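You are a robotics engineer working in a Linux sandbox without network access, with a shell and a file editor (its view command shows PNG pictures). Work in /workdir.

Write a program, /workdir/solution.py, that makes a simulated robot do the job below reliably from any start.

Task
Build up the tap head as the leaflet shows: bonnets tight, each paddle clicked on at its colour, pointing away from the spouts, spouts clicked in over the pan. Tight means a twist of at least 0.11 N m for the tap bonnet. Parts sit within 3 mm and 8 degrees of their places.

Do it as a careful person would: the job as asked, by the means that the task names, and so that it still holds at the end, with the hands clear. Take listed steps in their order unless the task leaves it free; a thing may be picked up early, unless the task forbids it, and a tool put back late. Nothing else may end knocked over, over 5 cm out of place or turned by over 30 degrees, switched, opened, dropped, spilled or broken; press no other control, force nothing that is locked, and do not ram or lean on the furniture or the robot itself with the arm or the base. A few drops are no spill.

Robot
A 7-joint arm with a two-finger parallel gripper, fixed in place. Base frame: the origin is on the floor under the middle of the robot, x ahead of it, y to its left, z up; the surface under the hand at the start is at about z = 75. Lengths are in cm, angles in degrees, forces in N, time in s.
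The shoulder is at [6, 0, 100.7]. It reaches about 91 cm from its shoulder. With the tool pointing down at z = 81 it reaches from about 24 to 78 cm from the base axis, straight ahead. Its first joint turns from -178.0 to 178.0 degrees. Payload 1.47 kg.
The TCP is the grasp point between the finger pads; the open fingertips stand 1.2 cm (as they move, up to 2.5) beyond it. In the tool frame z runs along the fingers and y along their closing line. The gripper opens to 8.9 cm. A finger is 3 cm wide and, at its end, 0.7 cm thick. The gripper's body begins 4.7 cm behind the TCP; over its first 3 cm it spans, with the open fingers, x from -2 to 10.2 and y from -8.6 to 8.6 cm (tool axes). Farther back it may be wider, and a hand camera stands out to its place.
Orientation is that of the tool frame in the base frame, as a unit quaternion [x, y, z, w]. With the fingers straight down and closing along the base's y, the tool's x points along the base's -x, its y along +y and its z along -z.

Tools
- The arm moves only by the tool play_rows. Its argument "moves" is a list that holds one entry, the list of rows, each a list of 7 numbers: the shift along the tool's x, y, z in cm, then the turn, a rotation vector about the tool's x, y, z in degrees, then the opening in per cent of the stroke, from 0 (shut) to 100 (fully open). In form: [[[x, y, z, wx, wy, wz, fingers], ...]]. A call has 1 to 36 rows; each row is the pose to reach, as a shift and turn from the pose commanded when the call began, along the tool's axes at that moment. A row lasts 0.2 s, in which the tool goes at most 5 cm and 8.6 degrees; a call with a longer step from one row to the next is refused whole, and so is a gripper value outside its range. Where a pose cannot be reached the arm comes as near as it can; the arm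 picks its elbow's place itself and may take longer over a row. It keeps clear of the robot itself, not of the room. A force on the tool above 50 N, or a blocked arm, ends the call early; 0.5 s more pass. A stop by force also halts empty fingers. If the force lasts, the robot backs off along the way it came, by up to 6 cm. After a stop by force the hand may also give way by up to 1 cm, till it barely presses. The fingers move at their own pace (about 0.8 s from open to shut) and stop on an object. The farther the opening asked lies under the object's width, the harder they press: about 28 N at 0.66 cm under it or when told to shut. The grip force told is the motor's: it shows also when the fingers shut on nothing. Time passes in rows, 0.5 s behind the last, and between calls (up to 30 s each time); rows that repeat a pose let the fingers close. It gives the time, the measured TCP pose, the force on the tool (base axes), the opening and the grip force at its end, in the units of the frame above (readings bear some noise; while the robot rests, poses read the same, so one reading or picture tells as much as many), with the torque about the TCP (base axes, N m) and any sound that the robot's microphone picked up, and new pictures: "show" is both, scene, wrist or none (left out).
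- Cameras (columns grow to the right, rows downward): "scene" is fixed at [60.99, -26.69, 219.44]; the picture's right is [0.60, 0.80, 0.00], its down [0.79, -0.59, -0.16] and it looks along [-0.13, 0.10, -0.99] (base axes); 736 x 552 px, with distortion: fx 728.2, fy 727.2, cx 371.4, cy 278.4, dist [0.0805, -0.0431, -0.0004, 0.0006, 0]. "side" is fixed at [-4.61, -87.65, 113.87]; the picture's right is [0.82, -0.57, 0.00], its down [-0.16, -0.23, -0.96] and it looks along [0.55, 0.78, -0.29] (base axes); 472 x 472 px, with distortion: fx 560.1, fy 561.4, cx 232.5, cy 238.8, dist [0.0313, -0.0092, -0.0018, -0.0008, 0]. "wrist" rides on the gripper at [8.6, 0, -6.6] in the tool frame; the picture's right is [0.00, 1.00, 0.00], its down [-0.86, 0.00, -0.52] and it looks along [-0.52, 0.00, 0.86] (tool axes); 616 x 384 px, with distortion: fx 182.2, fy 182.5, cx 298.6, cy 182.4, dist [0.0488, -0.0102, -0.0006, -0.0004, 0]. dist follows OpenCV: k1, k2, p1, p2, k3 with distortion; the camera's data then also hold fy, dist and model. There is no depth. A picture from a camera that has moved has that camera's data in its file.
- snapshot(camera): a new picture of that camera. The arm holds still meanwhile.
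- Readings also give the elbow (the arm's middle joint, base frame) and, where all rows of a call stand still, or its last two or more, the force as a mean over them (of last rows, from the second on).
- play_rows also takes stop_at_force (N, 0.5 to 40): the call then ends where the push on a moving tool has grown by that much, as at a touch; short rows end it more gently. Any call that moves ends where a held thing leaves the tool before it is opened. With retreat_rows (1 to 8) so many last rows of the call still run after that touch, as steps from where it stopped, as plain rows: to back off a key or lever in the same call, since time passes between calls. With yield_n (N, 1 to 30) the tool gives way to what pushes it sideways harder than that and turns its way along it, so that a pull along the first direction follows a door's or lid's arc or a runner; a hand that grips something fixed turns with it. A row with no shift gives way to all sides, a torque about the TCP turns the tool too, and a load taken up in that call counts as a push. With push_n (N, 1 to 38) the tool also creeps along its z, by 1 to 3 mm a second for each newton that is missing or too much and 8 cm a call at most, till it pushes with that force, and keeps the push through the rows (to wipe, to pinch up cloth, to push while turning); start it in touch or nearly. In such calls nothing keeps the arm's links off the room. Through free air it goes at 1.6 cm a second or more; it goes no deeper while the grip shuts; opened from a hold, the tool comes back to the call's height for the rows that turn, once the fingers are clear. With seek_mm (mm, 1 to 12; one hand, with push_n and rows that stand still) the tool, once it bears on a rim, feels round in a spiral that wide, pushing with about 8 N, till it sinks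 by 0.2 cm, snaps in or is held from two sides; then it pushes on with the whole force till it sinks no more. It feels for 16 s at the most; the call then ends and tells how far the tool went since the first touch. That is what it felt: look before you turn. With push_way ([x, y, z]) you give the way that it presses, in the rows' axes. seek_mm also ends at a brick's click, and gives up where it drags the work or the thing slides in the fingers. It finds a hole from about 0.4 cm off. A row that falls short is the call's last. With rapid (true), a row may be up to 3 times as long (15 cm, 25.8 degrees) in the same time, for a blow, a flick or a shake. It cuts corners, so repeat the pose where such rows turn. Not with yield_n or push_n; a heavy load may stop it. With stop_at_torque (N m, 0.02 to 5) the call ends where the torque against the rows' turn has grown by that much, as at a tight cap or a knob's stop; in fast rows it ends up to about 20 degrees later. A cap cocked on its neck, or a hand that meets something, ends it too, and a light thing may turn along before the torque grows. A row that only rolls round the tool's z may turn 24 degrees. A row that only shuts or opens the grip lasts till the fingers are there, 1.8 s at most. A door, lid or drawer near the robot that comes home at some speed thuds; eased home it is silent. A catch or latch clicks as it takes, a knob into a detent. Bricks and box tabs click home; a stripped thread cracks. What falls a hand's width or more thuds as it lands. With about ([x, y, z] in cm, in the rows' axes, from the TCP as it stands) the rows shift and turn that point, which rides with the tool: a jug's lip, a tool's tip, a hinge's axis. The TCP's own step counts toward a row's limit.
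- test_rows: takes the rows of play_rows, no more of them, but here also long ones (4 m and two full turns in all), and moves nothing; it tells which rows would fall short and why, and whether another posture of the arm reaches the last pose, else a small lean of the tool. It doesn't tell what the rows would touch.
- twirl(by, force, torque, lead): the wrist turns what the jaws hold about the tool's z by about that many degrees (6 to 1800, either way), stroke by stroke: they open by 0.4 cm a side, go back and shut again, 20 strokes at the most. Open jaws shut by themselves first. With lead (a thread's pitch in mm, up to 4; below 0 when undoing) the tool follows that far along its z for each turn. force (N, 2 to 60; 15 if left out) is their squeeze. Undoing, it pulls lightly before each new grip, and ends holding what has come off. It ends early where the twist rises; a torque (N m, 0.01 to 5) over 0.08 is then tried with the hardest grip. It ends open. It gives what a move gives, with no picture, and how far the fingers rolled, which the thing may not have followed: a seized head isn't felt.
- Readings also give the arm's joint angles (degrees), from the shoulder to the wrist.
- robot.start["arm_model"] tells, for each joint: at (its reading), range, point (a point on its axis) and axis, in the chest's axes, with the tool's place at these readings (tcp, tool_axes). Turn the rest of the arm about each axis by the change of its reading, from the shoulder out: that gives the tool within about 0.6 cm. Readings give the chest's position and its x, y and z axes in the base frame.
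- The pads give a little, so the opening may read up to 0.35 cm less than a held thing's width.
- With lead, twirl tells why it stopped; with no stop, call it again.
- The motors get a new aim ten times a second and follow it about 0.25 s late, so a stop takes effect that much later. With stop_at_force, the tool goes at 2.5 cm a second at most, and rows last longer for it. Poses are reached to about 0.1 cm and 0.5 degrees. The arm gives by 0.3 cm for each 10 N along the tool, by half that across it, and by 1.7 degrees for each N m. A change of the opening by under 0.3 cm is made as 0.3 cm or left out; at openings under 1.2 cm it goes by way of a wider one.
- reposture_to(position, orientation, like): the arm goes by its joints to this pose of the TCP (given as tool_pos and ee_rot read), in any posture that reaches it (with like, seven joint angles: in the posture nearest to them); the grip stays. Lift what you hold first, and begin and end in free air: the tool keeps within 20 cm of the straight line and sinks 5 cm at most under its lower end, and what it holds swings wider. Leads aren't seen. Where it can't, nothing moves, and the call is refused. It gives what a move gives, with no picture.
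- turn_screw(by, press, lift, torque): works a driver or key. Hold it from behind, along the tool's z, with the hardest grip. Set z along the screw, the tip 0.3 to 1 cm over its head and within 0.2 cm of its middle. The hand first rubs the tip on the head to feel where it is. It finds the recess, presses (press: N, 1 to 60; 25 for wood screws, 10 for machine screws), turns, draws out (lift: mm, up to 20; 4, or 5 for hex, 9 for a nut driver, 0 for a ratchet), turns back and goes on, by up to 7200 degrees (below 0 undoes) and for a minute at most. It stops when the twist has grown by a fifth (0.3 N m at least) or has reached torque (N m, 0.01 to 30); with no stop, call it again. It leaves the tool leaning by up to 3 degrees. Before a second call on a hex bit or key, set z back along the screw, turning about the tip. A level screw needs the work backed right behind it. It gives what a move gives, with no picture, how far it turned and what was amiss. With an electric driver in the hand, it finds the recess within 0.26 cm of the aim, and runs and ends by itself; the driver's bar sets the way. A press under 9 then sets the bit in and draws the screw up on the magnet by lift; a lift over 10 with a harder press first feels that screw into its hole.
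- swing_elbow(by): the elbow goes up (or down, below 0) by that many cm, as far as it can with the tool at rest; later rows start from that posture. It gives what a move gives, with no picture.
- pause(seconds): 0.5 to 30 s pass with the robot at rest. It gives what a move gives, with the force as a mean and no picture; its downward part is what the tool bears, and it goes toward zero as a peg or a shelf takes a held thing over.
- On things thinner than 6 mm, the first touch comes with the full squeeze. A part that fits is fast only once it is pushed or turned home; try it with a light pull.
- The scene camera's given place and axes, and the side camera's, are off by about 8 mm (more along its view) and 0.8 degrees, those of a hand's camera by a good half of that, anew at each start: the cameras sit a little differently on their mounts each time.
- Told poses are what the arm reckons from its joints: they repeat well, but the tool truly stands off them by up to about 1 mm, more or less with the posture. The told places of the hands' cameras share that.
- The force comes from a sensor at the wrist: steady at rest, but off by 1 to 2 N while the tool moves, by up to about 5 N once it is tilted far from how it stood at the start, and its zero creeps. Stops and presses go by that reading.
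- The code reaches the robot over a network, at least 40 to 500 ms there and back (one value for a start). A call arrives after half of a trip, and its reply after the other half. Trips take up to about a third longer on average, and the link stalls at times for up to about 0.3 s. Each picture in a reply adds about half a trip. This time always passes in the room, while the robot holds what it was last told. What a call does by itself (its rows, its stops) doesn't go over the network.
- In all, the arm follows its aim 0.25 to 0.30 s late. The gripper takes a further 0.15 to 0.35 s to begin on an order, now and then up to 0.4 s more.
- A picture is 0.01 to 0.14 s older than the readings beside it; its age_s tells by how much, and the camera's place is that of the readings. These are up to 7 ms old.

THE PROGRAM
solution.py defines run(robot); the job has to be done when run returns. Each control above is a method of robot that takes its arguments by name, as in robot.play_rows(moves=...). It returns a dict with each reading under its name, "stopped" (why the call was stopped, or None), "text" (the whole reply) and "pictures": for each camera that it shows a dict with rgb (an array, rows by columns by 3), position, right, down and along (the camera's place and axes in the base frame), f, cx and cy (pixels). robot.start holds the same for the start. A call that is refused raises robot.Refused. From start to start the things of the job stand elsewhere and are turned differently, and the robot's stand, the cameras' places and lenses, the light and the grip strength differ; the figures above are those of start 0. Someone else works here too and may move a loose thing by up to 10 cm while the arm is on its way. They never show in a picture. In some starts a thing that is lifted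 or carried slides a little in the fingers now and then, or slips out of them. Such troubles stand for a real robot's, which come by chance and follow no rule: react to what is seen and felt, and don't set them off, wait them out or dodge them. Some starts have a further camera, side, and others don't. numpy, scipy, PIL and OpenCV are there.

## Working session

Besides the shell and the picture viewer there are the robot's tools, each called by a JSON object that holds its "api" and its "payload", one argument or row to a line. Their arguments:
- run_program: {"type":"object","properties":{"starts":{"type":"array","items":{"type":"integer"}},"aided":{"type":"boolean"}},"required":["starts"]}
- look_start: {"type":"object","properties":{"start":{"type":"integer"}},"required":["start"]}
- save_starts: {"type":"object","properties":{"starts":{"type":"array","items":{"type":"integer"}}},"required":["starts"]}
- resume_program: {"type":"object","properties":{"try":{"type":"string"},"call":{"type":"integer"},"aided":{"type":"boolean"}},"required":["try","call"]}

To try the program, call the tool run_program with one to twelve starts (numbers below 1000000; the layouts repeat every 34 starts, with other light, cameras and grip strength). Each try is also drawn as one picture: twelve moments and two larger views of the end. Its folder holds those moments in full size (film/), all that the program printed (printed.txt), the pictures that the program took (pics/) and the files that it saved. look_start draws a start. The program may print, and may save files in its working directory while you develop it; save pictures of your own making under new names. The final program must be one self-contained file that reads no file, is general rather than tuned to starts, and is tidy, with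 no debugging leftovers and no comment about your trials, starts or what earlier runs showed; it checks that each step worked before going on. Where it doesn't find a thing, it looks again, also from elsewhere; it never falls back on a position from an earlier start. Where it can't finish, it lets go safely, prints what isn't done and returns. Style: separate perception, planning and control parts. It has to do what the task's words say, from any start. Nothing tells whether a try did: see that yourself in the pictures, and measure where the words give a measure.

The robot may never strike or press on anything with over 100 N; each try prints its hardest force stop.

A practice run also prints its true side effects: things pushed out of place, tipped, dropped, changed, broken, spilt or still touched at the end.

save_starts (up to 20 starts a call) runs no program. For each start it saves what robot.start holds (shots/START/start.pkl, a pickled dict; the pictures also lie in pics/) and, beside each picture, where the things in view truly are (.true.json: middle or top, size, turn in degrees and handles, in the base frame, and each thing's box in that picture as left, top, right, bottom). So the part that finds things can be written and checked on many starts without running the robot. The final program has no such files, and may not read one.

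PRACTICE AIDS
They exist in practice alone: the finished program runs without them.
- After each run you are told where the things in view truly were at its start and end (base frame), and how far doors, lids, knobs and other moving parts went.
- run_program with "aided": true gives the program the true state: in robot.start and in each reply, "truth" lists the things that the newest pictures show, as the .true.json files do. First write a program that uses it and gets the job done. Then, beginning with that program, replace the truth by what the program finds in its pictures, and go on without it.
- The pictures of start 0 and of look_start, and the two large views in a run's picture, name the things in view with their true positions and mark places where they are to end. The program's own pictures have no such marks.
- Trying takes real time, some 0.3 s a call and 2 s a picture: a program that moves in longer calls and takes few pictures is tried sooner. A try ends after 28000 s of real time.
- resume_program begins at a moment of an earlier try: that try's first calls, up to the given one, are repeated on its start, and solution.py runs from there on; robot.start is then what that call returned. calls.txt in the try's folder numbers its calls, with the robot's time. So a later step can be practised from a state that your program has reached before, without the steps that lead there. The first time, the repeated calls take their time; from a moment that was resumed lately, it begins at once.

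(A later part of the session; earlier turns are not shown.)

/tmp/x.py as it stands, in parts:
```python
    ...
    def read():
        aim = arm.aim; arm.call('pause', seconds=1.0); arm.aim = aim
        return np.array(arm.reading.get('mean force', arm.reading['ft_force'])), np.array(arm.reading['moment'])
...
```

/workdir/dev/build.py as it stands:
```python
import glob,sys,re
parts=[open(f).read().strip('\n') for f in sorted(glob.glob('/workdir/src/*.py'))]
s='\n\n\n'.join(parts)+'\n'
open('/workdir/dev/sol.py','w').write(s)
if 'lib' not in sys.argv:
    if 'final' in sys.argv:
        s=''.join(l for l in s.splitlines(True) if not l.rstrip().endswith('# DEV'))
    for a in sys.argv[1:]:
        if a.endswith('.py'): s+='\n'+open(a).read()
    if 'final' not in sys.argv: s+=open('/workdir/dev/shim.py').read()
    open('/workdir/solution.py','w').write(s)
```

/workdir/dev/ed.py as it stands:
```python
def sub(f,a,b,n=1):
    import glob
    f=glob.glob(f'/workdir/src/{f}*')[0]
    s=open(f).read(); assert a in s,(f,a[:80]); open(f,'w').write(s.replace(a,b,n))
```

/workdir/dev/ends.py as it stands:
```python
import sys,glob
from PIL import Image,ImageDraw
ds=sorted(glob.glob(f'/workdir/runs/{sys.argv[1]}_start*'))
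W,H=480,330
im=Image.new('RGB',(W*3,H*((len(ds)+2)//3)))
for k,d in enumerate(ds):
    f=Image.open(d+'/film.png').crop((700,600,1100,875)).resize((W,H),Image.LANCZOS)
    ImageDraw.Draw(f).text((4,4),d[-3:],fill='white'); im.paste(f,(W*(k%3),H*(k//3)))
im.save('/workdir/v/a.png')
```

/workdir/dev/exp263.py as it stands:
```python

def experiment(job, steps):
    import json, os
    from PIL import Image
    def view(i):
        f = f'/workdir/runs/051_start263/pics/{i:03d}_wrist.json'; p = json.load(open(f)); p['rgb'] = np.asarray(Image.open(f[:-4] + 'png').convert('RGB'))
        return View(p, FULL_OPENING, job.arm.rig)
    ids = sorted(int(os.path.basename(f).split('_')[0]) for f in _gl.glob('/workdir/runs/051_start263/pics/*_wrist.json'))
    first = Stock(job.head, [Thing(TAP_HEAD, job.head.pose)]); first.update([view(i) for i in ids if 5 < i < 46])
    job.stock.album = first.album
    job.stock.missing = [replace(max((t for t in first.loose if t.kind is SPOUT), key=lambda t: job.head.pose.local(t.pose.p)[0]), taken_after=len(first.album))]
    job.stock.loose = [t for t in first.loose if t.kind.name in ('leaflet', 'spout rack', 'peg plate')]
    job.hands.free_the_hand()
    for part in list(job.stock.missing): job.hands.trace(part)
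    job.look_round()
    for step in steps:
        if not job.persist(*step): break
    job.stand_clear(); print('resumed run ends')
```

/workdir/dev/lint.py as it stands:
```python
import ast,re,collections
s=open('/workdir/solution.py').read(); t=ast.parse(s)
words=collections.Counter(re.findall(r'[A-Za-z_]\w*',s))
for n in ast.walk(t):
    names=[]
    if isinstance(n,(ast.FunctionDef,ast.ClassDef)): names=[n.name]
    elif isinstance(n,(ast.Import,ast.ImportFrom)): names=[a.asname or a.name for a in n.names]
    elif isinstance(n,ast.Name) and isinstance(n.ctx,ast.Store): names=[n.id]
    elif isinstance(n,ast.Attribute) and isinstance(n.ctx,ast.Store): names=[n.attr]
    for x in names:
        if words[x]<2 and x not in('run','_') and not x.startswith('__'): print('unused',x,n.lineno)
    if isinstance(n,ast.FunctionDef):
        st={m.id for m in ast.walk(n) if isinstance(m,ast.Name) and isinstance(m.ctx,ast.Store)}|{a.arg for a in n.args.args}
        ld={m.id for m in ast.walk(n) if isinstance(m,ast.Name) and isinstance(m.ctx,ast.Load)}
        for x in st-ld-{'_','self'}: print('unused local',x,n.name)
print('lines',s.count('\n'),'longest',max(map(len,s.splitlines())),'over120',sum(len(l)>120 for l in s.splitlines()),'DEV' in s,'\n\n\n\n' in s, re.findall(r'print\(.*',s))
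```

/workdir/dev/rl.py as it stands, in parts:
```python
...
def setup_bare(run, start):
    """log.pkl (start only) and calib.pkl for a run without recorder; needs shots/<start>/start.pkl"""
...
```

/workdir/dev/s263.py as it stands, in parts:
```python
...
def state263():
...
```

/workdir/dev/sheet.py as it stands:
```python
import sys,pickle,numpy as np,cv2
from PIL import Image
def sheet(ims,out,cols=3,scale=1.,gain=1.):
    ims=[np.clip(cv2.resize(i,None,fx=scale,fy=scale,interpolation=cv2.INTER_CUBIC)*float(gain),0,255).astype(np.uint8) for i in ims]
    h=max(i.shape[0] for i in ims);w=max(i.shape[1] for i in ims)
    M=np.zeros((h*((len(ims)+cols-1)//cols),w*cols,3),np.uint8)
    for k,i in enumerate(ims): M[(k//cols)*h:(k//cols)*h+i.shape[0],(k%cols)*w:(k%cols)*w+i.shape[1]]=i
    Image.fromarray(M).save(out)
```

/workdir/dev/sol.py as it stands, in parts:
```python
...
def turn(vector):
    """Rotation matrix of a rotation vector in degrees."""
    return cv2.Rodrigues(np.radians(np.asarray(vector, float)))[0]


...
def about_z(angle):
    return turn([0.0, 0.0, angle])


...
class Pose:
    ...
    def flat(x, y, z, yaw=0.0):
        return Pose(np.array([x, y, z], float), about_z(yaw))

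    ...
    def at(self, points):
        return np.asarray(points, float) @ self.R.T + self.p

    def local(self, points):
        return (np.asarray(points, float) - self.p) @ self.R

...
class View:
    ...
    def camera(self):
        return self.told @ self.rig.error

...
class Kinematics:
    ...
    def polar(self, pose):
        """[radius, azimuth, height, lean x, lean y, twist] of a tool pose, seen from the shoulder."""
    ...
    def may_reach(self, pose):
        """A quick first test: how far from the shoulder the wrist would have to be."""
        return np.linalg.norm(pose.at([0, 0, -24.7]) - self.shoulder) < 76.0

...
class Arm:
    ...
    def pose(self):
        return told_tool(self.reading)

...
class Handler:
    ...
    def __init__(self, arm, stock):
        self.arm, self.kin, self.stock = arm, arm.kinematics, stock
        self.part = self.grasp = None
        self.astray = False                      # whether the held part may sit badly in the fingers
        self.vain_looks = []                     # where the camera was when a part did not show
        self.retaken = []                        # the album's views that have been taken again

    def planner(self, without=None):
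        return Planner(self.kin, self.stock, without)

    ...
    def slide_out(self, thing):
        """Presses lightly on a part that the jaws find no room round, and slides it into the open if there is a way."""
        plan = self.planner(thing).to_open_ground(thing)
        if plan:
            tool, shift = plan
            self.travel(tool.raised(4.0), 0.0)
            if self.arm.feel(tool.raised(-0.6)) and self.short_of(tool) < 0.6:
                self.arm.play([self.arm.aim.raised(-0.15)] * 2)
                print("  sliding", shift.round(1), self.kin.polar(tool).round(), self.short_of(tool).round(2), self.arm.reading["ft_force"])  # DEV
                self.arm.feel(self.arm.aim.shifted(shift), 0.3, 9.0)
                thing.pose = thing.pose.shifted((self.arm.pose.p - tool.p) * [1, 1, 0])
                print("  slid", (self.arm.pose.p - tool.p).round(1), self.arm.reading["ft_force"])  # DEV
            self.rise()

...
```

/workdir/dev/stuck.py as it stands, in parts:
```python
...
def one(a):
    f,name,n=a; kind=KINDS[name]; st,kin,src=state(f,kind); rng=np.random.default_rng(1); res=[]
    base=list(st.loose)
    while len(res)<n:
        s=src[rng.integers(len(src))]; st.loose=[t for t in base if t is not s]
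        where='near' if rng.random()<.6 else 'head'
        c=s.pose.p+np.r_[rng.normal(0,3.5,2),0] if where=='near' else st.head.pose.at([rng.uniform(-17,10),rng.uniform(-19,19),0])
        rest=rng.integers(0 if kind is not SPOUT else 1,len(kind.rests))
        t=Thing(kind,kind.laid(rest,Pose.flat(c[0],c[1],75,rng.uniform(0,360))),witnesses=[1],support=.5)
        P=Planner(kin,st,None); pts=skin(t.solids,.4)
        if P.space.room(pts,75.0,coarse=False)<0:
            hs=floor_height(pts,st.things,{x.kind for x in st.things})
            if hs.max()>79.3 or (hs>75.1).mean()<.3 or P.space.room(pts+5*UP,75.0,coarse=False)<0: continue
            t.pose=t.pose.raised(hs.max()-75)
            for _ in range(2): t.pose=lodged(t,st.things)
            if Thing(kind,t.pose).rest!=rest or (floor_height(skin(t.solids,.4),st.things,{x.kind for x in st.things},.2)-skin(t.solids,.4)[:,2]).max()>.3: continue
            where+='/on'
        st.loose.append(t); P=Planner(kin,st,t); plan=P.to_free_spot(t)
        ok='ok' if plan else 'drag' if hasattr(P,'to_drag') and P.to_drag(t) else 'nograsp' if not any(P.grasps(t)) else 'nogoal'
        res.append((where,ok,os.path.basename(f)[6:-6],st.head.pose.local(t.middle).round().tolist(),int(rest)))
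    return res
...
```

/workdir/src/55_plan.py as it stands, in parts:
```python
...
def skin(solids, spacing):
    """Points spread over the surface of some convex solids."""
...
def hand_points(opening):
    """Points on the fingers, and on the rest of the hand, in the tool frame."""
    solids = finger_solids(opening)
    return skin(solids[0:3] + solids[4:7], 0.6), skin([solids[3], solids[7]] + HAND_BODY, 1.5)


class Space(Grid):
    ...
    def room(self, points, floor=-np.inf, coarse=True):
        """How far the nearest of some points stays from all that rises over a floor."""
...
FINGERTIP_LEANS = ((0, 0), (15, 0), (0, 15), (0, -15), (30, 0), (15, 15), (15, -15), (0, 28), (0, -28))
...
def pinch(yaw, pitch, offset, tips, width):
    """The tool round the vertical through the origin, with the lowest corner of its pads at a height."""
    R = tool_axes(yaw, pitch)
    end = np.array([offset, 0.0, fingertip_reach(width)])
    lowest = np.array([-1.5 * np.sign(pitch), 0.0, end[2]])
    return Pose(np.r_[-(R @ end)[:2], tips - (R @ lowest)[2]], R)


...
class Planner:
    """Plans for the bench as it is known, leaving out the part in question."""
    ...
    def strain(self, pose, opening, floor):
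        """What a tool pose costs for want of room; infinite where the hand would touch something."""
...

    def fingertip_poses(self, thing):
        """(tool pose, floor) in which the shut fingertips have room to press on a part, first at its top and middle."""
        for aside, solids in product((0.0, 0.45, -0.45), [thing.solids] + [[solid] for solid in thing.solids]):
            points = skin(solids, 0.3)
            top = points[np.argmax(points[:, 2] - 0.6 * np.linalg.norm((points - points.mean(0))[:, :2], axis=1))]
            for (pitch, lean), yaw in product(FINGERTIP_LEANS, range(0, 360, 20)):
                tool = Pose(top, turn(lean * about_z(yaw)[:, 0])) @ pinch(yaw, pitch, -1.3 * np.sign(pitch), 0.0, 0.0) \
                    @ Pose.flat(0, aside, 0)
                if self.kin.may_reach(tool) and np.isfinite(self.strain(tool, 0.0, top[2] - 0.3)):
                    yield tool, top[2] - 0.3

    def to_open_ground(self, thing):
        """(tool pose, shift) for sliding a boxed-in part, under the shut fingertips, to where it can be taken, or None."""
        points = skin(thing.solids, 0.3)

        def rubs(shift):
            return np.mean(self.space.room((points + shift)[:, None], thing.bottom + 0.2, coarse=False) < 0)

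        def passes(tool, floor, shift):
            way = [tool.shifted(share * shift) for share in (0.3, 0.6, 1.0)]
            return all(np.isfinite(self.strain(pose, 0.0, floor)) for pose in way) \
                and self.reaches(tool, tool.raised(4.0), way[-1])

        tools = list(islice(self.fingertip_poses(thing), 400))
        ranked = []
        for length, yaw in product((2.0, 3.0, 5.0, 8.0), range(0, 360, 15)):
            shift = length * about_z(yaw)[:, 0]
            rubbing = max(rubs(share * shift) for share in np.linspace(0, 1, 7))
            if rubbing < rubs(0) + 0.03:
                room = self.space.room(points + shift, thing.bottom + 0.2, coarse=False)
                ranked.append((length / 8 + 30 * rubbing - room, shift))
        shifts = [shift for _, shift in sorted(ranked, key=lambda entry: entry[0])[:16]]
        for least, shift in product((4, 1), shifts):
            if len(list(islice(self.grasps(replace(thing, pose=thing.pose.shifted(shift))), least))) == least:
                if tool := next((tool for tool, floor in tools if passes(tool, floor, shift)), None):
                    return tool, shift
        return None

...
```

```bash
cd /workdir; cat > /tmp/e.py <<'E'
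from ed import sub
s=open('/workdir/src/55_plan.py').read()
a=s.index('    def fingertip_poses(self, thing):'); b=s.index('    def to_open_ground(self, thing):')
new='''    def fingertip_poses(self, thing, shun):
        """(tool pose, floor) in which the shut fingertips have room to press on a part, the best first.

        They keep away from the places that are to be shunned.
        """
        ranked = []
        for solids in [thing.solids] + [[solid] for solid in thing.solids]:
            points = skin(solids, 0.3)
            top = points[np.argmax(points[:, 2] - 0.6 * np.linalg.norm((points - points.mean(0))[:, :2], axis=1))]
            for (pitch, lean), yaw, aside in product(FINGERTIP_LEANS, range(0, 360, 20), (0.0, 0.45, -0.45)):
                tool = Pose(top, turn(lean * about_z(yaw)[:, 0])) @ pinch(yaw, pitch, -1.3 * np.sign(pitch), 0.0, 0.0) \\
                    @ Pose.flat(0, aside, 0)
                cost = np.linalg.norm((top - thing.middle)[:2]) / 4 + (pitch + abs(lean)) / 30 + abs(aside) \\
                    + 2 * sum(np.linalg.norm(tool.p - place) < 1.5 for place in shun)
                if self.kin.may_reach(tool):
                    ranked.append((cost + self.strain(tool, 0.0, top[2] - 0.3), tool, top[2] - 0.3))
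        return [(tool, floor) for cost, tool, floor in sorted(ranked, key=lambda entry: entry[0]) if np.isfinite(cost)]

'''
open('/workdir/src/55_plan.py','w').write(s[:a]+new+s[b:])
sub('55','def to_open_ground(self, thing):','def to_open_ground(self, thing, shun):')
sub('55','tools = list(islice(self.fingertip_poses(thing), 400))','tools = self.fingertip_poses(thing, shun)[:400]')
sub('80','''        plan = self.planner(thing).to_open_ground(thing)
        if plan:
            tool, shift = plan
''','''        plan = self.planner(thing).to_open_ground(thing, self.presses)
        if plan:
            tool, shift = plan
            self.presses.append(tool.p)
''')
sub('80','''        self.retaken = []  ''','''        self.presses = []                        # where the tool has been to slide a part
        self.retaken = []  ''')
E
dev/py /tmp/e.py; python dev/build.py lib; cat > /tmp/a.py <<'E'
from s263 import *
import time
st,kin,f,V=state263(); pl=Planner(kin,st,f); shun=[]; H=st.head.pose
for k in range(4):
    t=time.time(); p=pl.to_open_ground(f,shun); shun.append(p[0].p)
    print(round(time.time()-t,1), kin.polar(p[0]).round(), H.local(p[0].at([0,0,2.43])).round(1), (H.R.T@p[0].R[:,2]).round(2), (H.R.T@p[1]).round(1), pl.space.room(p[0].at(hand_points(0.0)[0]),75.7,coarse=False))
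E
dev/py /tmp/a.py; python dev/build.py dev/resume.py dev/exp263.py
```

```text
calib 8 0.14587076101742014
3.2 [ 64.  31.  79. -12. -10. 129.] [  6.3 -21.8   1.3] [ 0.11 -0.23 -0.97] [4.8 1.3 0. ] 0.5
3.2 [ 65.  34.  79.   9. -12. 126.] [  8.3 -16.8   1.1] [ 0.23  0.11 -0.97] [4.8 1.3 0. ] 0.5
3.1 [ 63.  30.  79.  12. -17. 168.] [  5.5 -21.7   1.2] [ 0.34  0.12 -0.93] [4.8 1.3 0. ] 0.5
3.2 [ 66.  32.  79.  28. -11. 248.] [  8.6 -18.6   1.7] [ 0.29  0.41 -0.87] [4.8 1.3 0. ] 0.5
```

{"api": "resume_program", "payload": {
  "try": "051_start263",
  "call": 584
}}

```text
start 263: the program ran to its end; ended at 1899 s after 156 calls; force stops 0; side effects: none; picture: runs/055_start263/film.png
truly, at the start (base frame, cm): drip pan middle [15.9, 37.7, 76.0], turned -42.0 degrees; drip grille middle [39.0, 16.8, 76.6], turned -52.0 degrees; tap plunger middle [18.3, 61.6, 77.3], turned 45.0 degrees; tap spring middle [34.8, 62.4, 76.7], turned 73.0 degrees; tap plunger middle [41.9, 53.2, 77.3], turned 131.0 degrees; tap spring middle [39.9, 60.0, 75.7], turned 21.0 degrees; tap plunger middle [13.1, 50.2, 77.3], turned 101.0 degrees; tap spring middle [22.9, 49.8, 75.7], turned -20.0 degrees; tap bonnet middle [10.4, 56.4, 75.9], turned -115.0 degrees; red tap paddle middle [54.9, -4.2, 76.0], turned 8.0 degrees; spout middle [54.9, 21.0, 79.3], turned 63.0 degrees; tap bonnet middle [22.0, 68.6, 75.9], turned 62.0 degrees; yellow tap paddle middle [54.3, 8.1, 76.0], turned 34.0 degrees; spout middle [57.6, 26.4, 79.3], turned 63.0 degrees; tap bonnet middle [35.6, 77.1, 75.9], turned -150.0 degrees; blue tap paddle middle [62.2, 4.3, 76.0], turned -81.0 degrees
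truly, at the end (base frame, cm): drip pan middle [34.9, 36.1, 76.6], turned -45.0 degrees; drip grille middle [34.8, 36.2, 77.6], turned -45.0 degrees; tap bonnet middle [36.1, 49.5, 81.9], turned -132.0 degrees; red tap paddle middle [37.4, 50.8, 83.8], turned -45.0 degrees; spout middle [37.2, 38.7, 81.6], turned -45.0 degrees; tap bonnet middle [42.1, 43.5, 81.9], turned 34.0 degrees; yellow tap paddle middle [43.4, 44.7, 83.8], turned -47.0 degrees; spout middle [31.2, 44.7, 81.6], turned -46.0 degrees; tap bonnet middle [48.1, 37.5, 81.9], turned -150.0 degrees; blue tap paddle middle [49.4, 38.8, 83.8], turned -46.0 degrees; spout middle [43.2, 32.7, 81.6], turned -46.0 degrees; spout holder middle [54.8, 28.2, 75.9], turned -26.0 degrees; leaflet middle [62.2, 57.7, 88.3], turned -46.0 degrees; spring holder middle [30.4, 59.0, 75.8], turned -40.0 degrees
real 187 cpu 51 | [156] resumed run ends
```

```bash
cd /workdir; cut -c1-120 runs/055_start263/out.txt | head -40
cat > /tmp/a.py <<'E'
from rl import *
from PIL import Image
vs,rig,head,kin=setup_bare('051_start266',266)
L=[(v.i,tuple(head.pose.local(v.camera.p).round().astype(int).tolist())) for v in vs if 200<v.i<400 and head.pose.local(v.camera.p)[2]<24]
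print(L)
E
dev/py /tmp/a.py
```

```text
[10]   traced spout [60. 32. 79.] -> (array([57.2, 34.7, 75.8]), 92, 0.37) true None
[31] fitting the spout of the blue valve
[33]   seen spout 0.34 [ 0.03 -0.02] [52.97 34.39 75.9 ]
[33] While fitting the spout of the blue valve: the spout cannot be got at
[43]   traced spout [57. 35. 76.] -> (array([57.3, 35. , 75.8]), 92, 0.34) true None
[66]   fitted spout 0.15 [0. 0. 0.] 31.7
[68]   seen spout 0.31 [-0.04 -0.12] [53.21 32.51 75.9 ]
[72]   sliding [1.3 4.8 0. ] [ 65.  36.  79.  15.  -2. 264.] -0.02 [-1.8, 1.0, 2.7]
[73]   slid [ 1.3  4.9 -0.1] [-1.2, 0.6, -0.6]
[74] While fitting the spout of the blue valve: the spout cannot be got at
[85]   traced spout [59. 40. 76.] -> (array([58.7, 41.2, 75.8]), 92, 0.41) true None
[108]   fitted spout 0.15 [0. 0. 0.] 30.7
[110]   seen spout 0.39 [0.02 0.1 ] [54.68 43.67 75.9 ]
[113]   seen spout 0.39 [-0.01  0.1 ] [54.67 43.77 75.9 ]
[115]   took spout 2 0 1.0 26.8 [ 65.  38.  78.  55.  -5. 265.]
[123]   down 1.17
[124]   seek [-0.02  0.53 -0.1 ] stopped in row 4: it sank and bears again, or is held from two sides; 
[130]   seen spout 0.51 [0.14 0.32] [57.52 33.49 75.57]
[133]   seen spout 0.46 [-0.    0.01] [57.52 33.5  75.57]
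[136]   took spout 0 0 1.0 27.0 [ 60.  33.  82.   1.  -3. 200.]
[140]   load 0.33
[145]   down 1.13
[146]   seek [ 0.06 -0.03  0.06] stopped in row 4: it sank and bears again, or is held from two sides; 
[147]   pressed ['heard: snap'] [ 0.82 -0.    6.91] [-3.4, -0.1, 17.9]
[148]   eased [ 0.82 -0.02  6.91] [1.0, 2.5, 0.1]
[153]   fitted spout 0.41 [0. 0. 0.] -0.4
[153] clicking the spout of the blue valve in
[156] resumed run ends
calib 8 0.16249104038294604
[(204, (-1, 40, 14)), (210, (8, 3, 20)), (218, (0, 0, 19)), (220, (0, -9, 21)), (222, (-7, 14, 13)), (248, (0, -8, 19)), (250, (0, -8, 21)), (252, (-28, 43, 13)), (255, (9, -24, 20)), (257, (4, -17, 16)), (259, (3, -16, 16)), (284, (0, -8, 19)), (286, (0, -9, 21)), (289, (3, -20, 20)), (291, (8, -19, 20)), (293, (9, -15, 16)), (295, (7, -15, 16)), (320, (0, -8, 19)), (322, (0, -8, 21)), (324, (-7, 15, 13)), (327, (-7, 14, 13)), (363, (0, -8, 19)), (365, (0, -8, 21)), (367, (-12, -40, 14)), (369, (-12, -30, 17)), (371, (-12, -20, 14)), (373, (-12, -10, 17)), (376, (-12, 0, 17)), (378, (-12, 10, 14)), (380, (-8, 15, 16)), (384, (-7, 24, 14)), (390, (-21, 10, 16))]
```

```bash
cd /workdir; sed -i "s/'drag' if hasattr(P,'to_drag') and P.to_drag(t)/'drag' if P.to_open_ground(t,[])/" dev/stuck.py; python dev/build.py lib; timeout 570 dev/py dev/stuck.py 12 spout paddle plunger bonnet spring | cut -c1-330
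```

```text
spout {'head': {'ok': 7}, 'head/on': {'ok': 33}, 'near': {'ok': 16, 'drag': 2}, 'near/on': {'ok': 73, 'drag': 1}}
   []
paddle {'head': {'ok': 9}, 'head/on': {'ok': 23}, 'near': {'ok': 99, 'drag': 1}}
   []
plunger {'head': {'ok': 28}, 'head/on': {'ok': 6}, 'near': {'ok': 88, 'drag': 2}, 'near/on': {'ok': 8}}
   []
bonnet {'head': {'ok': 19}, 'head/on': {'ok': 22}, 'near': {'ok': 89}, 'near/on': {'ok': 2}}
   []
spring {'head': {'ok': 22}, 'head/on': {'ok': 13}, 'near': {'ok': 80, 'nograsp': 1}, 'near/on': {'ok': 15, 'drag': 1}}
   [('near', 'g', 14, 34, 1, 0)]
```

```bash
cd /workdir; timeout 500 dev/py dev/dry.py 2>&1 | tail -8; python dev/build.py final; python dev/lint.py | cut -c1-60; grep -c "DEV\|pickle\|open(" solution.py; cp solution.py dev/final_056.py
```

```text
[30, 31] missing
022_start141 L5 (stage blue paddle[15, -20])
018_start112 L10 (stage spring[-3, 31]1)
018_start113 L11 (stage spring[-15, 11]1) | (stage spring[-22, 16]1)
028_start187 L17 (stage yellow paddle[1, -31])
028_start189 L19 (stage spring[-9, 31]1)
017_start92 L24 (stage spring[-15, -8]1) | (stage spring[-20, 4]1)
017_start96 L28 (stage spring[-7, 15]1) | (stage spring[-20, 14]1)
lines 2841 longest 130 over120 35 False False ['print(f"Whil
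0
```

{"api": "run_program", "payload": {
  "starts": [268,269,270,271,272,273,274,275]
}}

```text
start 268: the program ran to its end; ended at 1503 s after 653 calls; force stops 0; side effects: none; picture: runs/056_start268/film.png
truly, at the start (base frame, cm): drip pan middle [41.3, 18.7, 76.0], turned -99.0 degrees; drip grille middle [41.8, -28.8, 76.6], turned 93.0 degrees; tap plunger middle [74.8, 4.1, 77.3], turned -138.0 degrees; tap spring middle [74.1, 9.5, 75.7], turned 20.0 degrees; tap plunger middle [48.6, 12.8, 77.3], turned -166.0 degrees; tap spring middle [49.2, -3.0, 75.7], turned 97.0 degrees; tap plunger middle [68.0, 32.6, 77.3], turned 47.0 degrees; tap spring middle [38.3, 40.3, 75.7], turned -143.0 degrees; tap bonnet middle [43.3, 37.9, 75.9], turned 147.0 degrees; red tap paddle middle [50.3, -31.2, 76.0], turned -34.0 degrees; spout middle [55.3, -17.8, 79.3], turned 13.0 degrees; tap bonnet middle [50.1, 46.6, 75.9], turned 169.0 degrees; yellow tap paddle middle [59.2, -26.1, 76.0], turned -99.0 degrees; spout middle [61.2, -16.5, 79.3], turned 13.0 degrees; tap bonnet middle [64.3, 38.7, 75.9], turned 21.0 degrees; blue tap paddle middle [72.1, -32.4, 76.0], turned 45.0 degrees
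truly, at the end (base frame, cm): drip pan middle [55.3, 6.1, 76.6], turned -90.0 degrees; drip grille middle [55.3, 6.0, 77.6], turned 90.0 degrees; tap plunger middle [65.5, 14.5, 81.9], turned -62.0 degrees; tap spring middle [65.5, 14.5, 81.5], turned 110.0 degrees; tap plunger middle [65.6, -2.5, 81.9], turned 179.0 degrees; tap spring middle [65.5, 6.0, 81.6], turned 94.0 degrees; tap plunger middle [65.5, 6.1, 81.9], turned 32.0 degrees; tap spring middle [65.6, -2.5, 81.6], turned -135.0 degrees; tap bonnet middle [65.5, 6.0, 81.9], turned 105.0 degrees; red tap paddle middle [67.3, 14.6, 83.8], turned -89.0 degrees; spout middle [58.6, 14.5, 81.6], turned -90.0 degrees; tap bonnet middle [65.5, 14.5, 81.9], turned 91.0 degrees; yellow tap paddle middle [67.3, 6.0, 83.8], turned -91.0 degrees; spout middle [58.6, 6.0, 81.6], turned -90.0 degrees; tap bonnet middle [65.5, -2.5, 81.9], turned -15.0 degrees; blue tap paddle middle [67.4, -2.5, 83.8], turned -91.0 degrees
While fitting the yellow paddle: the arm was stopped: stopped in row 6: the held thing left the tool; the commanded pose is now the measured one
While fitting the blue paddle: the blue paddle is not where it was
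While fitting the spout of the red valve: the arm was stopped: stopped in row 8: the held thing left the tool; the commanded pose is now the measured one
The tap head is built up.

start 269: the program ran to its end; ended at 1162 s after 477 calls; force stops 0; side effects: none; picture: runs/056_start269/film.png
truly, at the start (base frame, cm): drip pan middle [27.2, 24.5, 76.0], turned -90.0 degrees; drip grille middle [25.5, -2.3, 76.6], turned -97.0 degrees; tap plunger middle [39.6, 43.9, 77.3], turned 88.0 degrees; tap spring middle [21.1, 28.4, 75.7], turned 108.0 degrees; tap plunger middle [58.1, 29.5, 77.3], turned 175.0 degrees; tap spring middle [55.4, 19.7, 75.7], turned 51.0 degrees; tap plunger middle [37.0, 27.8, 77.3], turned 56.0 degrees; tap spring middle [33.3, 22.2, 75.7], turned -118.0 degrees; tap bonnet middle [33.1, 43.8, 75.9], turned 178.0 degrees; red tap paddle middle [32.5, -32.5, 76.0], turned -40.0 degrees; spout middle [35.4, -13.1, 79.3], turned 7.0 degrees; tap bonnet middle [40.9, 51.2, 75.9], turned -179.0 degrees; yellow tap paddle middle [34.7, -22.7, 76.0], turned 110.0 degrees; spout middle [41.3, -12.4, 79.3], turned 7.0 degrees; tap bonnet middle [65.4, 33.3, 75.9], turned -119.0 degrees; blue tap paddle middle [49.8, -27.6, 76.0], turned -72.0 degrees
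truly, at the end (base frame, cm): drip pan middle [40.3, 11.1, 76.6], turned -90.0 degrees; drip grille middle [40.2, 11.1, 77.6], turned -90.0 degrees; tap plunger middle [50.5, 11.0, 81.9], turned 79.0 degrees; tap spring middle [50.6, 2.6, 81.6], turned 48.0 degrees; tap plunger middle [50.4, 19.5, 81.9], turned 175.0 degrees; tap spring middle [50.4, 19.6, 81.6], turned 70.0 degrees; tap plunger middle [50.6, 2.5, 81.9], turned 22.0 degrees; tap spring middle [50.5, 11.0, 81.6], turned -146.0 degrees; tap bonnet middle [50.5, 2.5, 81.9], turned 122.0 degrees; red tap paddle middle [52.4, 19.5, 83.8], turned -90.0 degrees; spout middle [43.7, 19.5, 81.6], turned -89.0 degrees; tap bonnet middle [50.5, 19.5, 81.9], turned 123.0 degrees; yellow tap paddle middle [52.3, 11.0, 83.8], turned -91.0 degrees; spout middle [43.7, 2.5, 81.6], turned -90.0 degrees; tap bonnet middle [50.5, 11.0, 81.9], turned -123.0 degrees; blue tap paddle middle [52.4, 2.5, 83.8], turned -90.0 degrees
The tap head is built up.

start 270: the program ran to its end; ended at 1144 s after 473 calls; force stops 0; side effects: none; picture: runs/056_start270/film.png
truly, at the start (base frame, cm): drip pan middle [42.6, 25.2, 76.0], turned -97.0 degrees; drip grille middle [42.6, -0.8, 76.6], turned -99.0 degrees; tap plunger middle [68.0, 38.5, 77.3], turned -150.0 degrees; tap spring middle [69.6, 30.6, 75.7], turned 71.0 degrees; tap plunger middle [69.1, 54.4, 77.3], turned 10.0 degrees; tap spring middle [69.3, 25.0, 75.7], turned 103.0 degrees; tap plunger middle [63.4, 27.5, 77.3], turned -99.0 degrees; tap spring middle [78.9, 42.7, 75.7], turned -20.0 degrees; tap bonnet middle [50.9, 39.9, 75.9], turned 103.0 degrees; red tap paddle middle [49.9, -23.7, 76.0], turned -172.0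 degrees; spout middle [50.9, -10.0, 79.3], turned -30.0 degrees; tap bonnet middle [67.4, 46.8, 75.9], turned 178.0 degrees; yellow tap paddle middle [72.2, -18.0, 76.0], turned 103.0 degrees; spout middle [56.1, -12.9, 79.3], turned -30.0 degrees; tap bonnet middle [62.8, 38.9, 75.9], turned -8.0 degrees; blue tap paddle middle [68.5, -29.9, 76.0], turned -76.0 degrees
truly, at the end (base frame, cm): drip pan middle [55.3, 11.1, 76.6], turned -90.0 degrees; drip grille middle [55.3, 11.1, 77.6], turned -90.0 degrees; tap plunger middle [65.5, 19.5, 81.9], turned -156.0 degrees; tap spring middle [65.6, 11.0, 81.6], turned -96.0 degrees; tap plunger middle [65.5, 2.5, 81.9], turned -62.0 degrees; tap spring middle [65.4, 2.5, 81.5], turned -82.0 degrees; tap plunger middle [65.6, 11.0, 81.9], turned -172.0 degrees; tap spring middle [65.4, 19.5, 81.5], turned 3.0 degrees; tap bonnet middle [65.5, 11.0, 81.9], turned 74.0 degrees; red tap paddle middle [67.3, 19.5, 83.8], turned -89.0 degrees; spout middle [58.7, 19.5, 81.6], turned -90.0 degrees; tap bonnet middle [65.5, 2.5, 81.9], turned 143.0 degrees; yellow tap paddle middle [67.3, 11.0, 83.8], turned -91.0 degrees; spout middle [58.7, 2.5, 81.6], turned -90.0 degrees; tap bonnet middle [65.5, 19.5, 81.9], turned -17.0 degrees; blue tap paddle middle [67.4, 2.5, 83.8], turned -90.0 degrees
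The tap head is built up.

start 271: the program ran to its end; ended at 1220 s after 477 calls; force stops 0; side effects: none; picture: runs/056_start271/film.png
truly, at the start (base frame, cm): drip pan middle [33.2, 9.4, 76.0], turned -88.0 degrees; drip grille middle [33.3, -16.7, 76.6], turned -70.0 degrees; tap plunger middle [61.4, 18.6, 77.3], turned -8.0 degrees; tap spring middle [57.0, 24.8, 75.7], turned 159.0 degrees; tap plunger middle [52.9, 28.3, 77.3], turned 41.0 degrees; tap spring middle [57.4, 11.8, 75.7], turned 90.0 degrees; tap plunger middle [41.9, 34.2, 77.3], turned -171.0 degrees; tap spring middle [62.5, 23.6, 75.7], turned -63.0 degrees; tap bonnet middle [40.3, 26.0, 75.9], turned 89.0 degrees; red tap paddle middle [35.3, -34.2, 76.0], turned 79.0 degrees; spout middle [45.0, -28.7, 79.3], turned 5.0 degrees; tap bonnet middle [46.7, 26.7, 75.9], turned -105.0 degrees; yellow tap paddle middle [51.8, -46.1, 76.0], turned 147.0 degrees; spout middle [50.9, -28.1, 79.3], turned 5.0 degrees; tap bonnet middle [49.8, 36.2, 75.9], turned 96.0 degrees; blue tap paddle middle [65.4, -31.6, 76.0], turned 87.0 degrees
truly, at the end (base frame, cm): drip pan middle [45.4, -3.9, 76.6], turned 90.0 degrees; drip grille middle [45.3, -4.0, 77.6], turned -90.0 degrees; tap plunger middle [55.6, -12.5, 81.9], turned -38.0 degrees; tap spring middle [55.6, -3.9, 81.5], turned 135.0 degrees; tap plunger middle [55.5, 4.6, 81.9], turned 12.0 degrees; tap spring middle [55.5, -12.4, 81.6], turned -12.0 degrees; tap plunger middle [55.5, -3.9, 81.9], turned 136.0 degrees; tap spring middle [55.5, 4.5, 81.6], turned -84.0 degrees; tap bonnet middle [55.5, -12.5, 81.9], turned 32.0 degrees; red tap paddle middle [57.3, 4.5, 83.8], turned -91.0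 degrees; spout middle [48.7, 4.4, 81.6], turned -88.0 degrees; tap bonnet middle [55.5, -4.0, 81.9], turned -147.0 degrees; yellow tap paddle middle [57.4, -3.9, 83.8], turned -89.0 degrees; spout middle [48.7, -12.5, 81.6], turned -90.0 degrees; tap bonnet middle [55.5, 4.5, 81.9], turned 41.0 degrees; blue tap paddle middle [57.4, -12.5, 83.8], turned -89.0 degrees
The tap head is built up.

start 272: the program ran to its end; ended at 1447 s after 574 calls; force stops 0; side effects: none; picture: runs/056_start272/film.png
truly, at the start (base frame, cm): drip pan middle [30.6, 12.1, 76.0], turned -85.0 degrees; drip grille middle [35.7, -28.3, 76.6], turned -120.0 degrees; tap plunger middle [65.9, 25.1, 77.3], turned -10.0 degrees; tap spring middle [62.6, 3.1, 75.7], turned -145.0 degrees; tap plunger middle [61.6, 32.5, 77.3], turned -111.0 degrees; tap spring middle [44.2, 26.0, 75.7], turned 5.0 degrees; tap plunger middle [72.4, 19.0, 77.3], turned -155.0 degrees; tap spring middle [44.4, -13.7, 76.3], turned 55.0 degrees; tap bonnet middle [49.1, 25.0, 75.9], turned -164.0 degrees; red tap paddle middle [43.8, -48.5, 76.0], turned 95.0 degrees; spout middle [48.9, -27.9, 79.3], turned 7.0 degrees; tap bonnet middle [55.0, 29.3, 75.9], turned 49.0 degrees; yellow tap paddle middle [48.4, -37.1, 76.0], turned -102.0 degrees; spout middle [54.8, -27.2, 79.3], turned 7.0 degrees; tap bonnet middle [64.9, 20.2, 75.9], turned -166.0 degrees; blue tap paddle middle [61.5, -37.0, 76.0], turned -120.0 degrees
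truly, at the end (base frame, cm): drip pan middle [45.3, -4.0, 76.6], turned 91.0 degrees; drip grille middle [45.3, -4.1, 77.6], turned -89.0 degrees; tap plunger middle [55.5, -3.9, 81.9], turned -35.0 degrees; tap plunger middle [55.5, -12.5, 81.9], turned -153.0 degrees; tap spring middle [55.4, -12.5, 81.6], turned -6.0 degrees; tap plunger middle [55.4, 4.5, 81.9], turned 85.0 degrees; tap spring middle [55.4, 4.6, 81.6], turned 50.0 degrees; tap bonnet middle [55.5, 4.5, 81.9], turned -178.0 degrees; red tap paddle middle [57.3, 4.5, 83.8], turned -91.0 degrees; spout middle [48.7, 4.5, 81.6], turned -90.0 degrees; tap bonnet middle [55.5, -12.5, 81.9], turned 15.0 degrees; yellow tap paddle middle [57.4, -3.9, 83.8], turned -89.0 degrees; spout middle [48.7, -12.5, 81.6], turned -90.0 degrees; tap bonnet middle [55.5, -4.0, 81.9], turned -176.0 degrees; blue tap paddle middle [57.4, -12.5, 83.8], turned -92.0 degrees; spout middle [48.7, -3.9, 81.6], turned -91.0 degrees
While fitting the spout of the blue valve: the arm was stopped: stopped in row 1: the held thing left the tool; the commanded pose is now the measured one
The tap head is built up.

start 273: the program ran to its end; ended at 1434 s after 512 calls; force stops 0; side effects: none; picture: runs/056_start273/film.png
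truly, at the start (base frame, cm): drip pan middle [28.2, 27.1, 76.0], turned -101.0 degrees; drip grille middle [28.5, 0.9, 76.6], turned 89.0 degrees; tap plunger middle [48.2, 41.3, 77.3], turned -121.0 degrees; tap spring middle [59.9, 8.9, 75.7], turned 3.0 degrees; tap plunger middle [55.6, 19.5, 77.3], turned -8.0 degrees; tap spring middle [33.9, 3.8, 75.7], turned 89.0 degrees; tap plunger middle [57.1, 47.7, 77.3], turned -93.0 degrees; tap spring middle [42.4, 41.6, 75.7], turned 154.0 degrees; tap bonnet middle [25.2, 45.7, 75.9], turned 42.0 degrees; red tap paddle middle [35.7, -13.6, 76.0], turned -73.0 degrees; spout middle [48.5, -12.7, 79.3], turned 22.0 degrees; tap bonnet middle [46.1, 53.2, 75.9], turned -16.0 degrees; yellow tap paddle middle [37.2, -23.5, 76.0], turned -62.0 degrees; spout middle [54.0, -10.5, 79.3], turned 22.0 degrees; tap bonnet middle [58.1, 25.9, 75.9], turned -141.0 degrees; blue tap paddle middle [45.8, -23.7, 76.0], turned 134.0 degrees
truly, at the end (base frame, cm): drip pan middle [40.3, 11.1, 76.6], turned -90.0 degrees; drip grille middle [40.3, 11.0, 77.6], turned 89.0 degrees; tap plunger middle [50.5, 11.0, 81.9], turned -150.0 degrees; tap spring middle [50.5, 2.5, 81.6], turned -38.0 degrees; tap plunger middle [50.5, 2.5, 81.9], turned 5.0 degrees; tap spring middle [50.5, 19.5, 81.5], turned 112.0 degrees; tap plunger middle [50.5, 19.5, 81.9], turned -106.0 degrees; tap spring middle [50.5, 11.0, 81.5], turned 121.0 degrees; tap bonnet middle [50.5, 2.5, 81.9], turned -24.0 degrees; red tap paddle middle [52.4, 19.5, 83.8], turned -90.0 degrees; spout middle [43.7, 19.5, 81.6], turned -89.0 degrees; tap bonnet middle [50.5, 19.5, 81.9], turned -78.0 degrees; yellow tap paddle middle [52.4, 11.0, 83.8], turned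 -90.0 degrees; spout middle [43.7, 2.5, 81.6], turned -90.0 degrees; tap bonnet middle [50.5, 11.0, 81.9], turned -151.0 degrees; blue tap paddle middle [52.4, 2.5, 83.8], turned -91.0 degrees
While fitting the spring of the blue valve: the spring was not gripped well
The tap head is built up.

start 274: the program ran to its end; ended at 1182 s after 474 calls; force stops 0; side effects: none; picture: runs/056_start274/film.png
truly, at the start (base frame, cm): drip pan middle [30.0, 23.8, 76.0], turned -89.0 degrees; drip grille middle [31.5, -3.2, 76.6], turned 82.0 degrees; tap plunger middle [38.7, 23.1, 77.3], turned 105.0 degrees; tap spring middle [64.9, 54.1, 75.7], turned -39.0 degrees; tap plunger middle [41.4, 40.3, 77.3], turned -88.0 degrees; tap spring middle [50.1, 40.9, 75.7], turned 152.0 degrees; tap plunger middle [62.1, 5.0, 77.3], turned -21.0 degrees; tap spring middle [34.3, 41.4, 75.7], turned -18.0 degrees; tap bonnet middle [38.9, 50.2, 75.9], turned -53.0 degrees; red tap paddle middle [29.8, -27.9, 76.0], turned 147.0 degrees; spout middle [42.2, -15.8, 79.3], turned -12.0 degrees; tap bonnet middle [56.0, 45.3, 75.9], turned -167.0 degrees; yellow tap paddle middle [46.7, -32.8, 76.0], turned 78.0 degrees; spout middle [48.0, -17.0, 79.3], turned -12.0 degrees; tap bonnet middle [64.1, 45.5, 75.9], turned -83.0 degrees; blue tap paddle middle [60.7, -32.6, 76.0], turned -114.0 degrees
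truly, at the end (base frame, cm): drip pan middle [45.3, 11.0, 76.6], turned -90.0 degrees; drip grille middle [45.2, 11.0, 77.6], turned 90.0 degrees; tap plunger middle [55.5, 2.6, 81.9], turned 81.0 degrees; tap spring middle [55.5, 19.5, 81.6], turned -85.0 degrees; tap plunger middle [55.6, 11.0, 81.9], turned -122.0 degrees; tap spring middle [55.5, 2.6, 81.5], turned 116.0 degrees; tap spring middle [55.6, 11.0, 81.6], turned -70.0 degrees; tap bonnet middle [55.5, 19.5, 81.9], turned -92.0 degrees; red tap paddle middle [57.3, 19.4, 83.8], turned -93.0 degrees; spout middle [48.6, 19.5, 81.6], turned -90.0 degrees; tap bonnet middle [55.5, 2.5, 81.9], turned 139.0 degrees; yellow tap paddle middle [57.3, 11.0, 83.8], turned -89.0 degrees; spout middle [48.7, 2.5, 81.6], turned -89.0 degrees; tap bonnet middle [55.5, 11.0, 81.9], turned -121.0 degrees; blue tap paddle middle [57.3, 2.5, 83.8], turned -90.0 degrees; spout middle [48.6, 11.0, 81.6], turned -90.0 degrees
The tap head is built up.

start 275: the program ran to its end; ended at 1202 s after 468 calls; force stops 0; side effects: none; picture: runs/056_start275/film.png
truly, at the start (base frame, cm): drip pan middle [31.7, 19.3, 76.0], turned -93.0 degrees; drip grille middle [32.8, -11.6, 76.6], turned 79.0 degrees; tap plunger middle [51.6, 32.2, 77.3], turned -99.0 degrees; tap spring middle [62.6, -2.5, 75.7], turned 51.0 degrees; tap plunger middle [62.0, 26.9, 77.3], turned 58.0 degrees; tap spring middle [47.2, 48.5, 75.7], turned 89.0 degrees; tap plunger middle [62.4, 6.8, 77.3], turned -144.0 degrees; tap spring middle [37.8, 18.8, 75.7], turned 64.0 degrees; tap bonnet middle [42.5, 43.7, 75.9], turned 141.0 degrees; red tap paddle middle [37.6, -28.6, 76.0], turned 145.0 degrees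; spout middle [43.2, -22.4, 79.3], turned 11.0 degrees; tap bonnet middle [49.4, 37.4, 75.9], turned 113.0 degrees; yellow tap paddle middle [43.4, -38.0, 76.0], turned -57.0 degrees; spout middle [49.1, -21.3, 79.3], turned 11.0 degrees; tap bonnet middle [70.1, 40.6, 75.9], turned -4.0 degrees; blue tap paddle middle [69.9, -25.3, 76.0], turned -84.0 degrees
truly, at the end (base frame, cm): drip pan middle [45.3, 6.0, 76.6], turned -89.0 degrees; drip grille middle [45.1, 5.9, 77.6], turned 91.0 degrees; tap plunger middle [55.6, -2.5, 81.9], turned -129.0 degrees; tap plunger middle [55.6, 6.0, 81.9], turned 41.0 degrees; tap spring middle [55.5, 14.5, 81.6], turned 17.0 degrees; tap plunger middle [55.5, 14.4, 81.9], turned -177.0 degrees; tap spring middle [55.6, -2.5, 81.6], turned 45.0 degrees; tap bonnet middle [55.5, 14.5, 81.9], turned 109.0 degrees; red tap paddle middle [57.3, 14.6, 83.8], turned -88.0 degrees; spout middle [48.7, 6.0, 81.6], turned -89.0 degrees; tap bonnet middle [55.5, 6.0, 81.9], turned 72.0 degrees; yellow tap paddle middle [57.3, 6.0, 83.8], turned -91.0 degrees; spout middle [48.7, -2.4, 81.6], turned -91.0 degrees; tap bonnet middle [55.5, -2.5, 81.9], turned -46.0 degrees; blue tap paddle middle [57.4, -2.5, 83.8], turned -90.0 degrees; spout middle [48.7, 14.5, 81.6], turned -89.0 degrees
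The tap head is built up.
```

```bash
cd /workdir; python dev/ends.py 056
```

```text
(no output)
```

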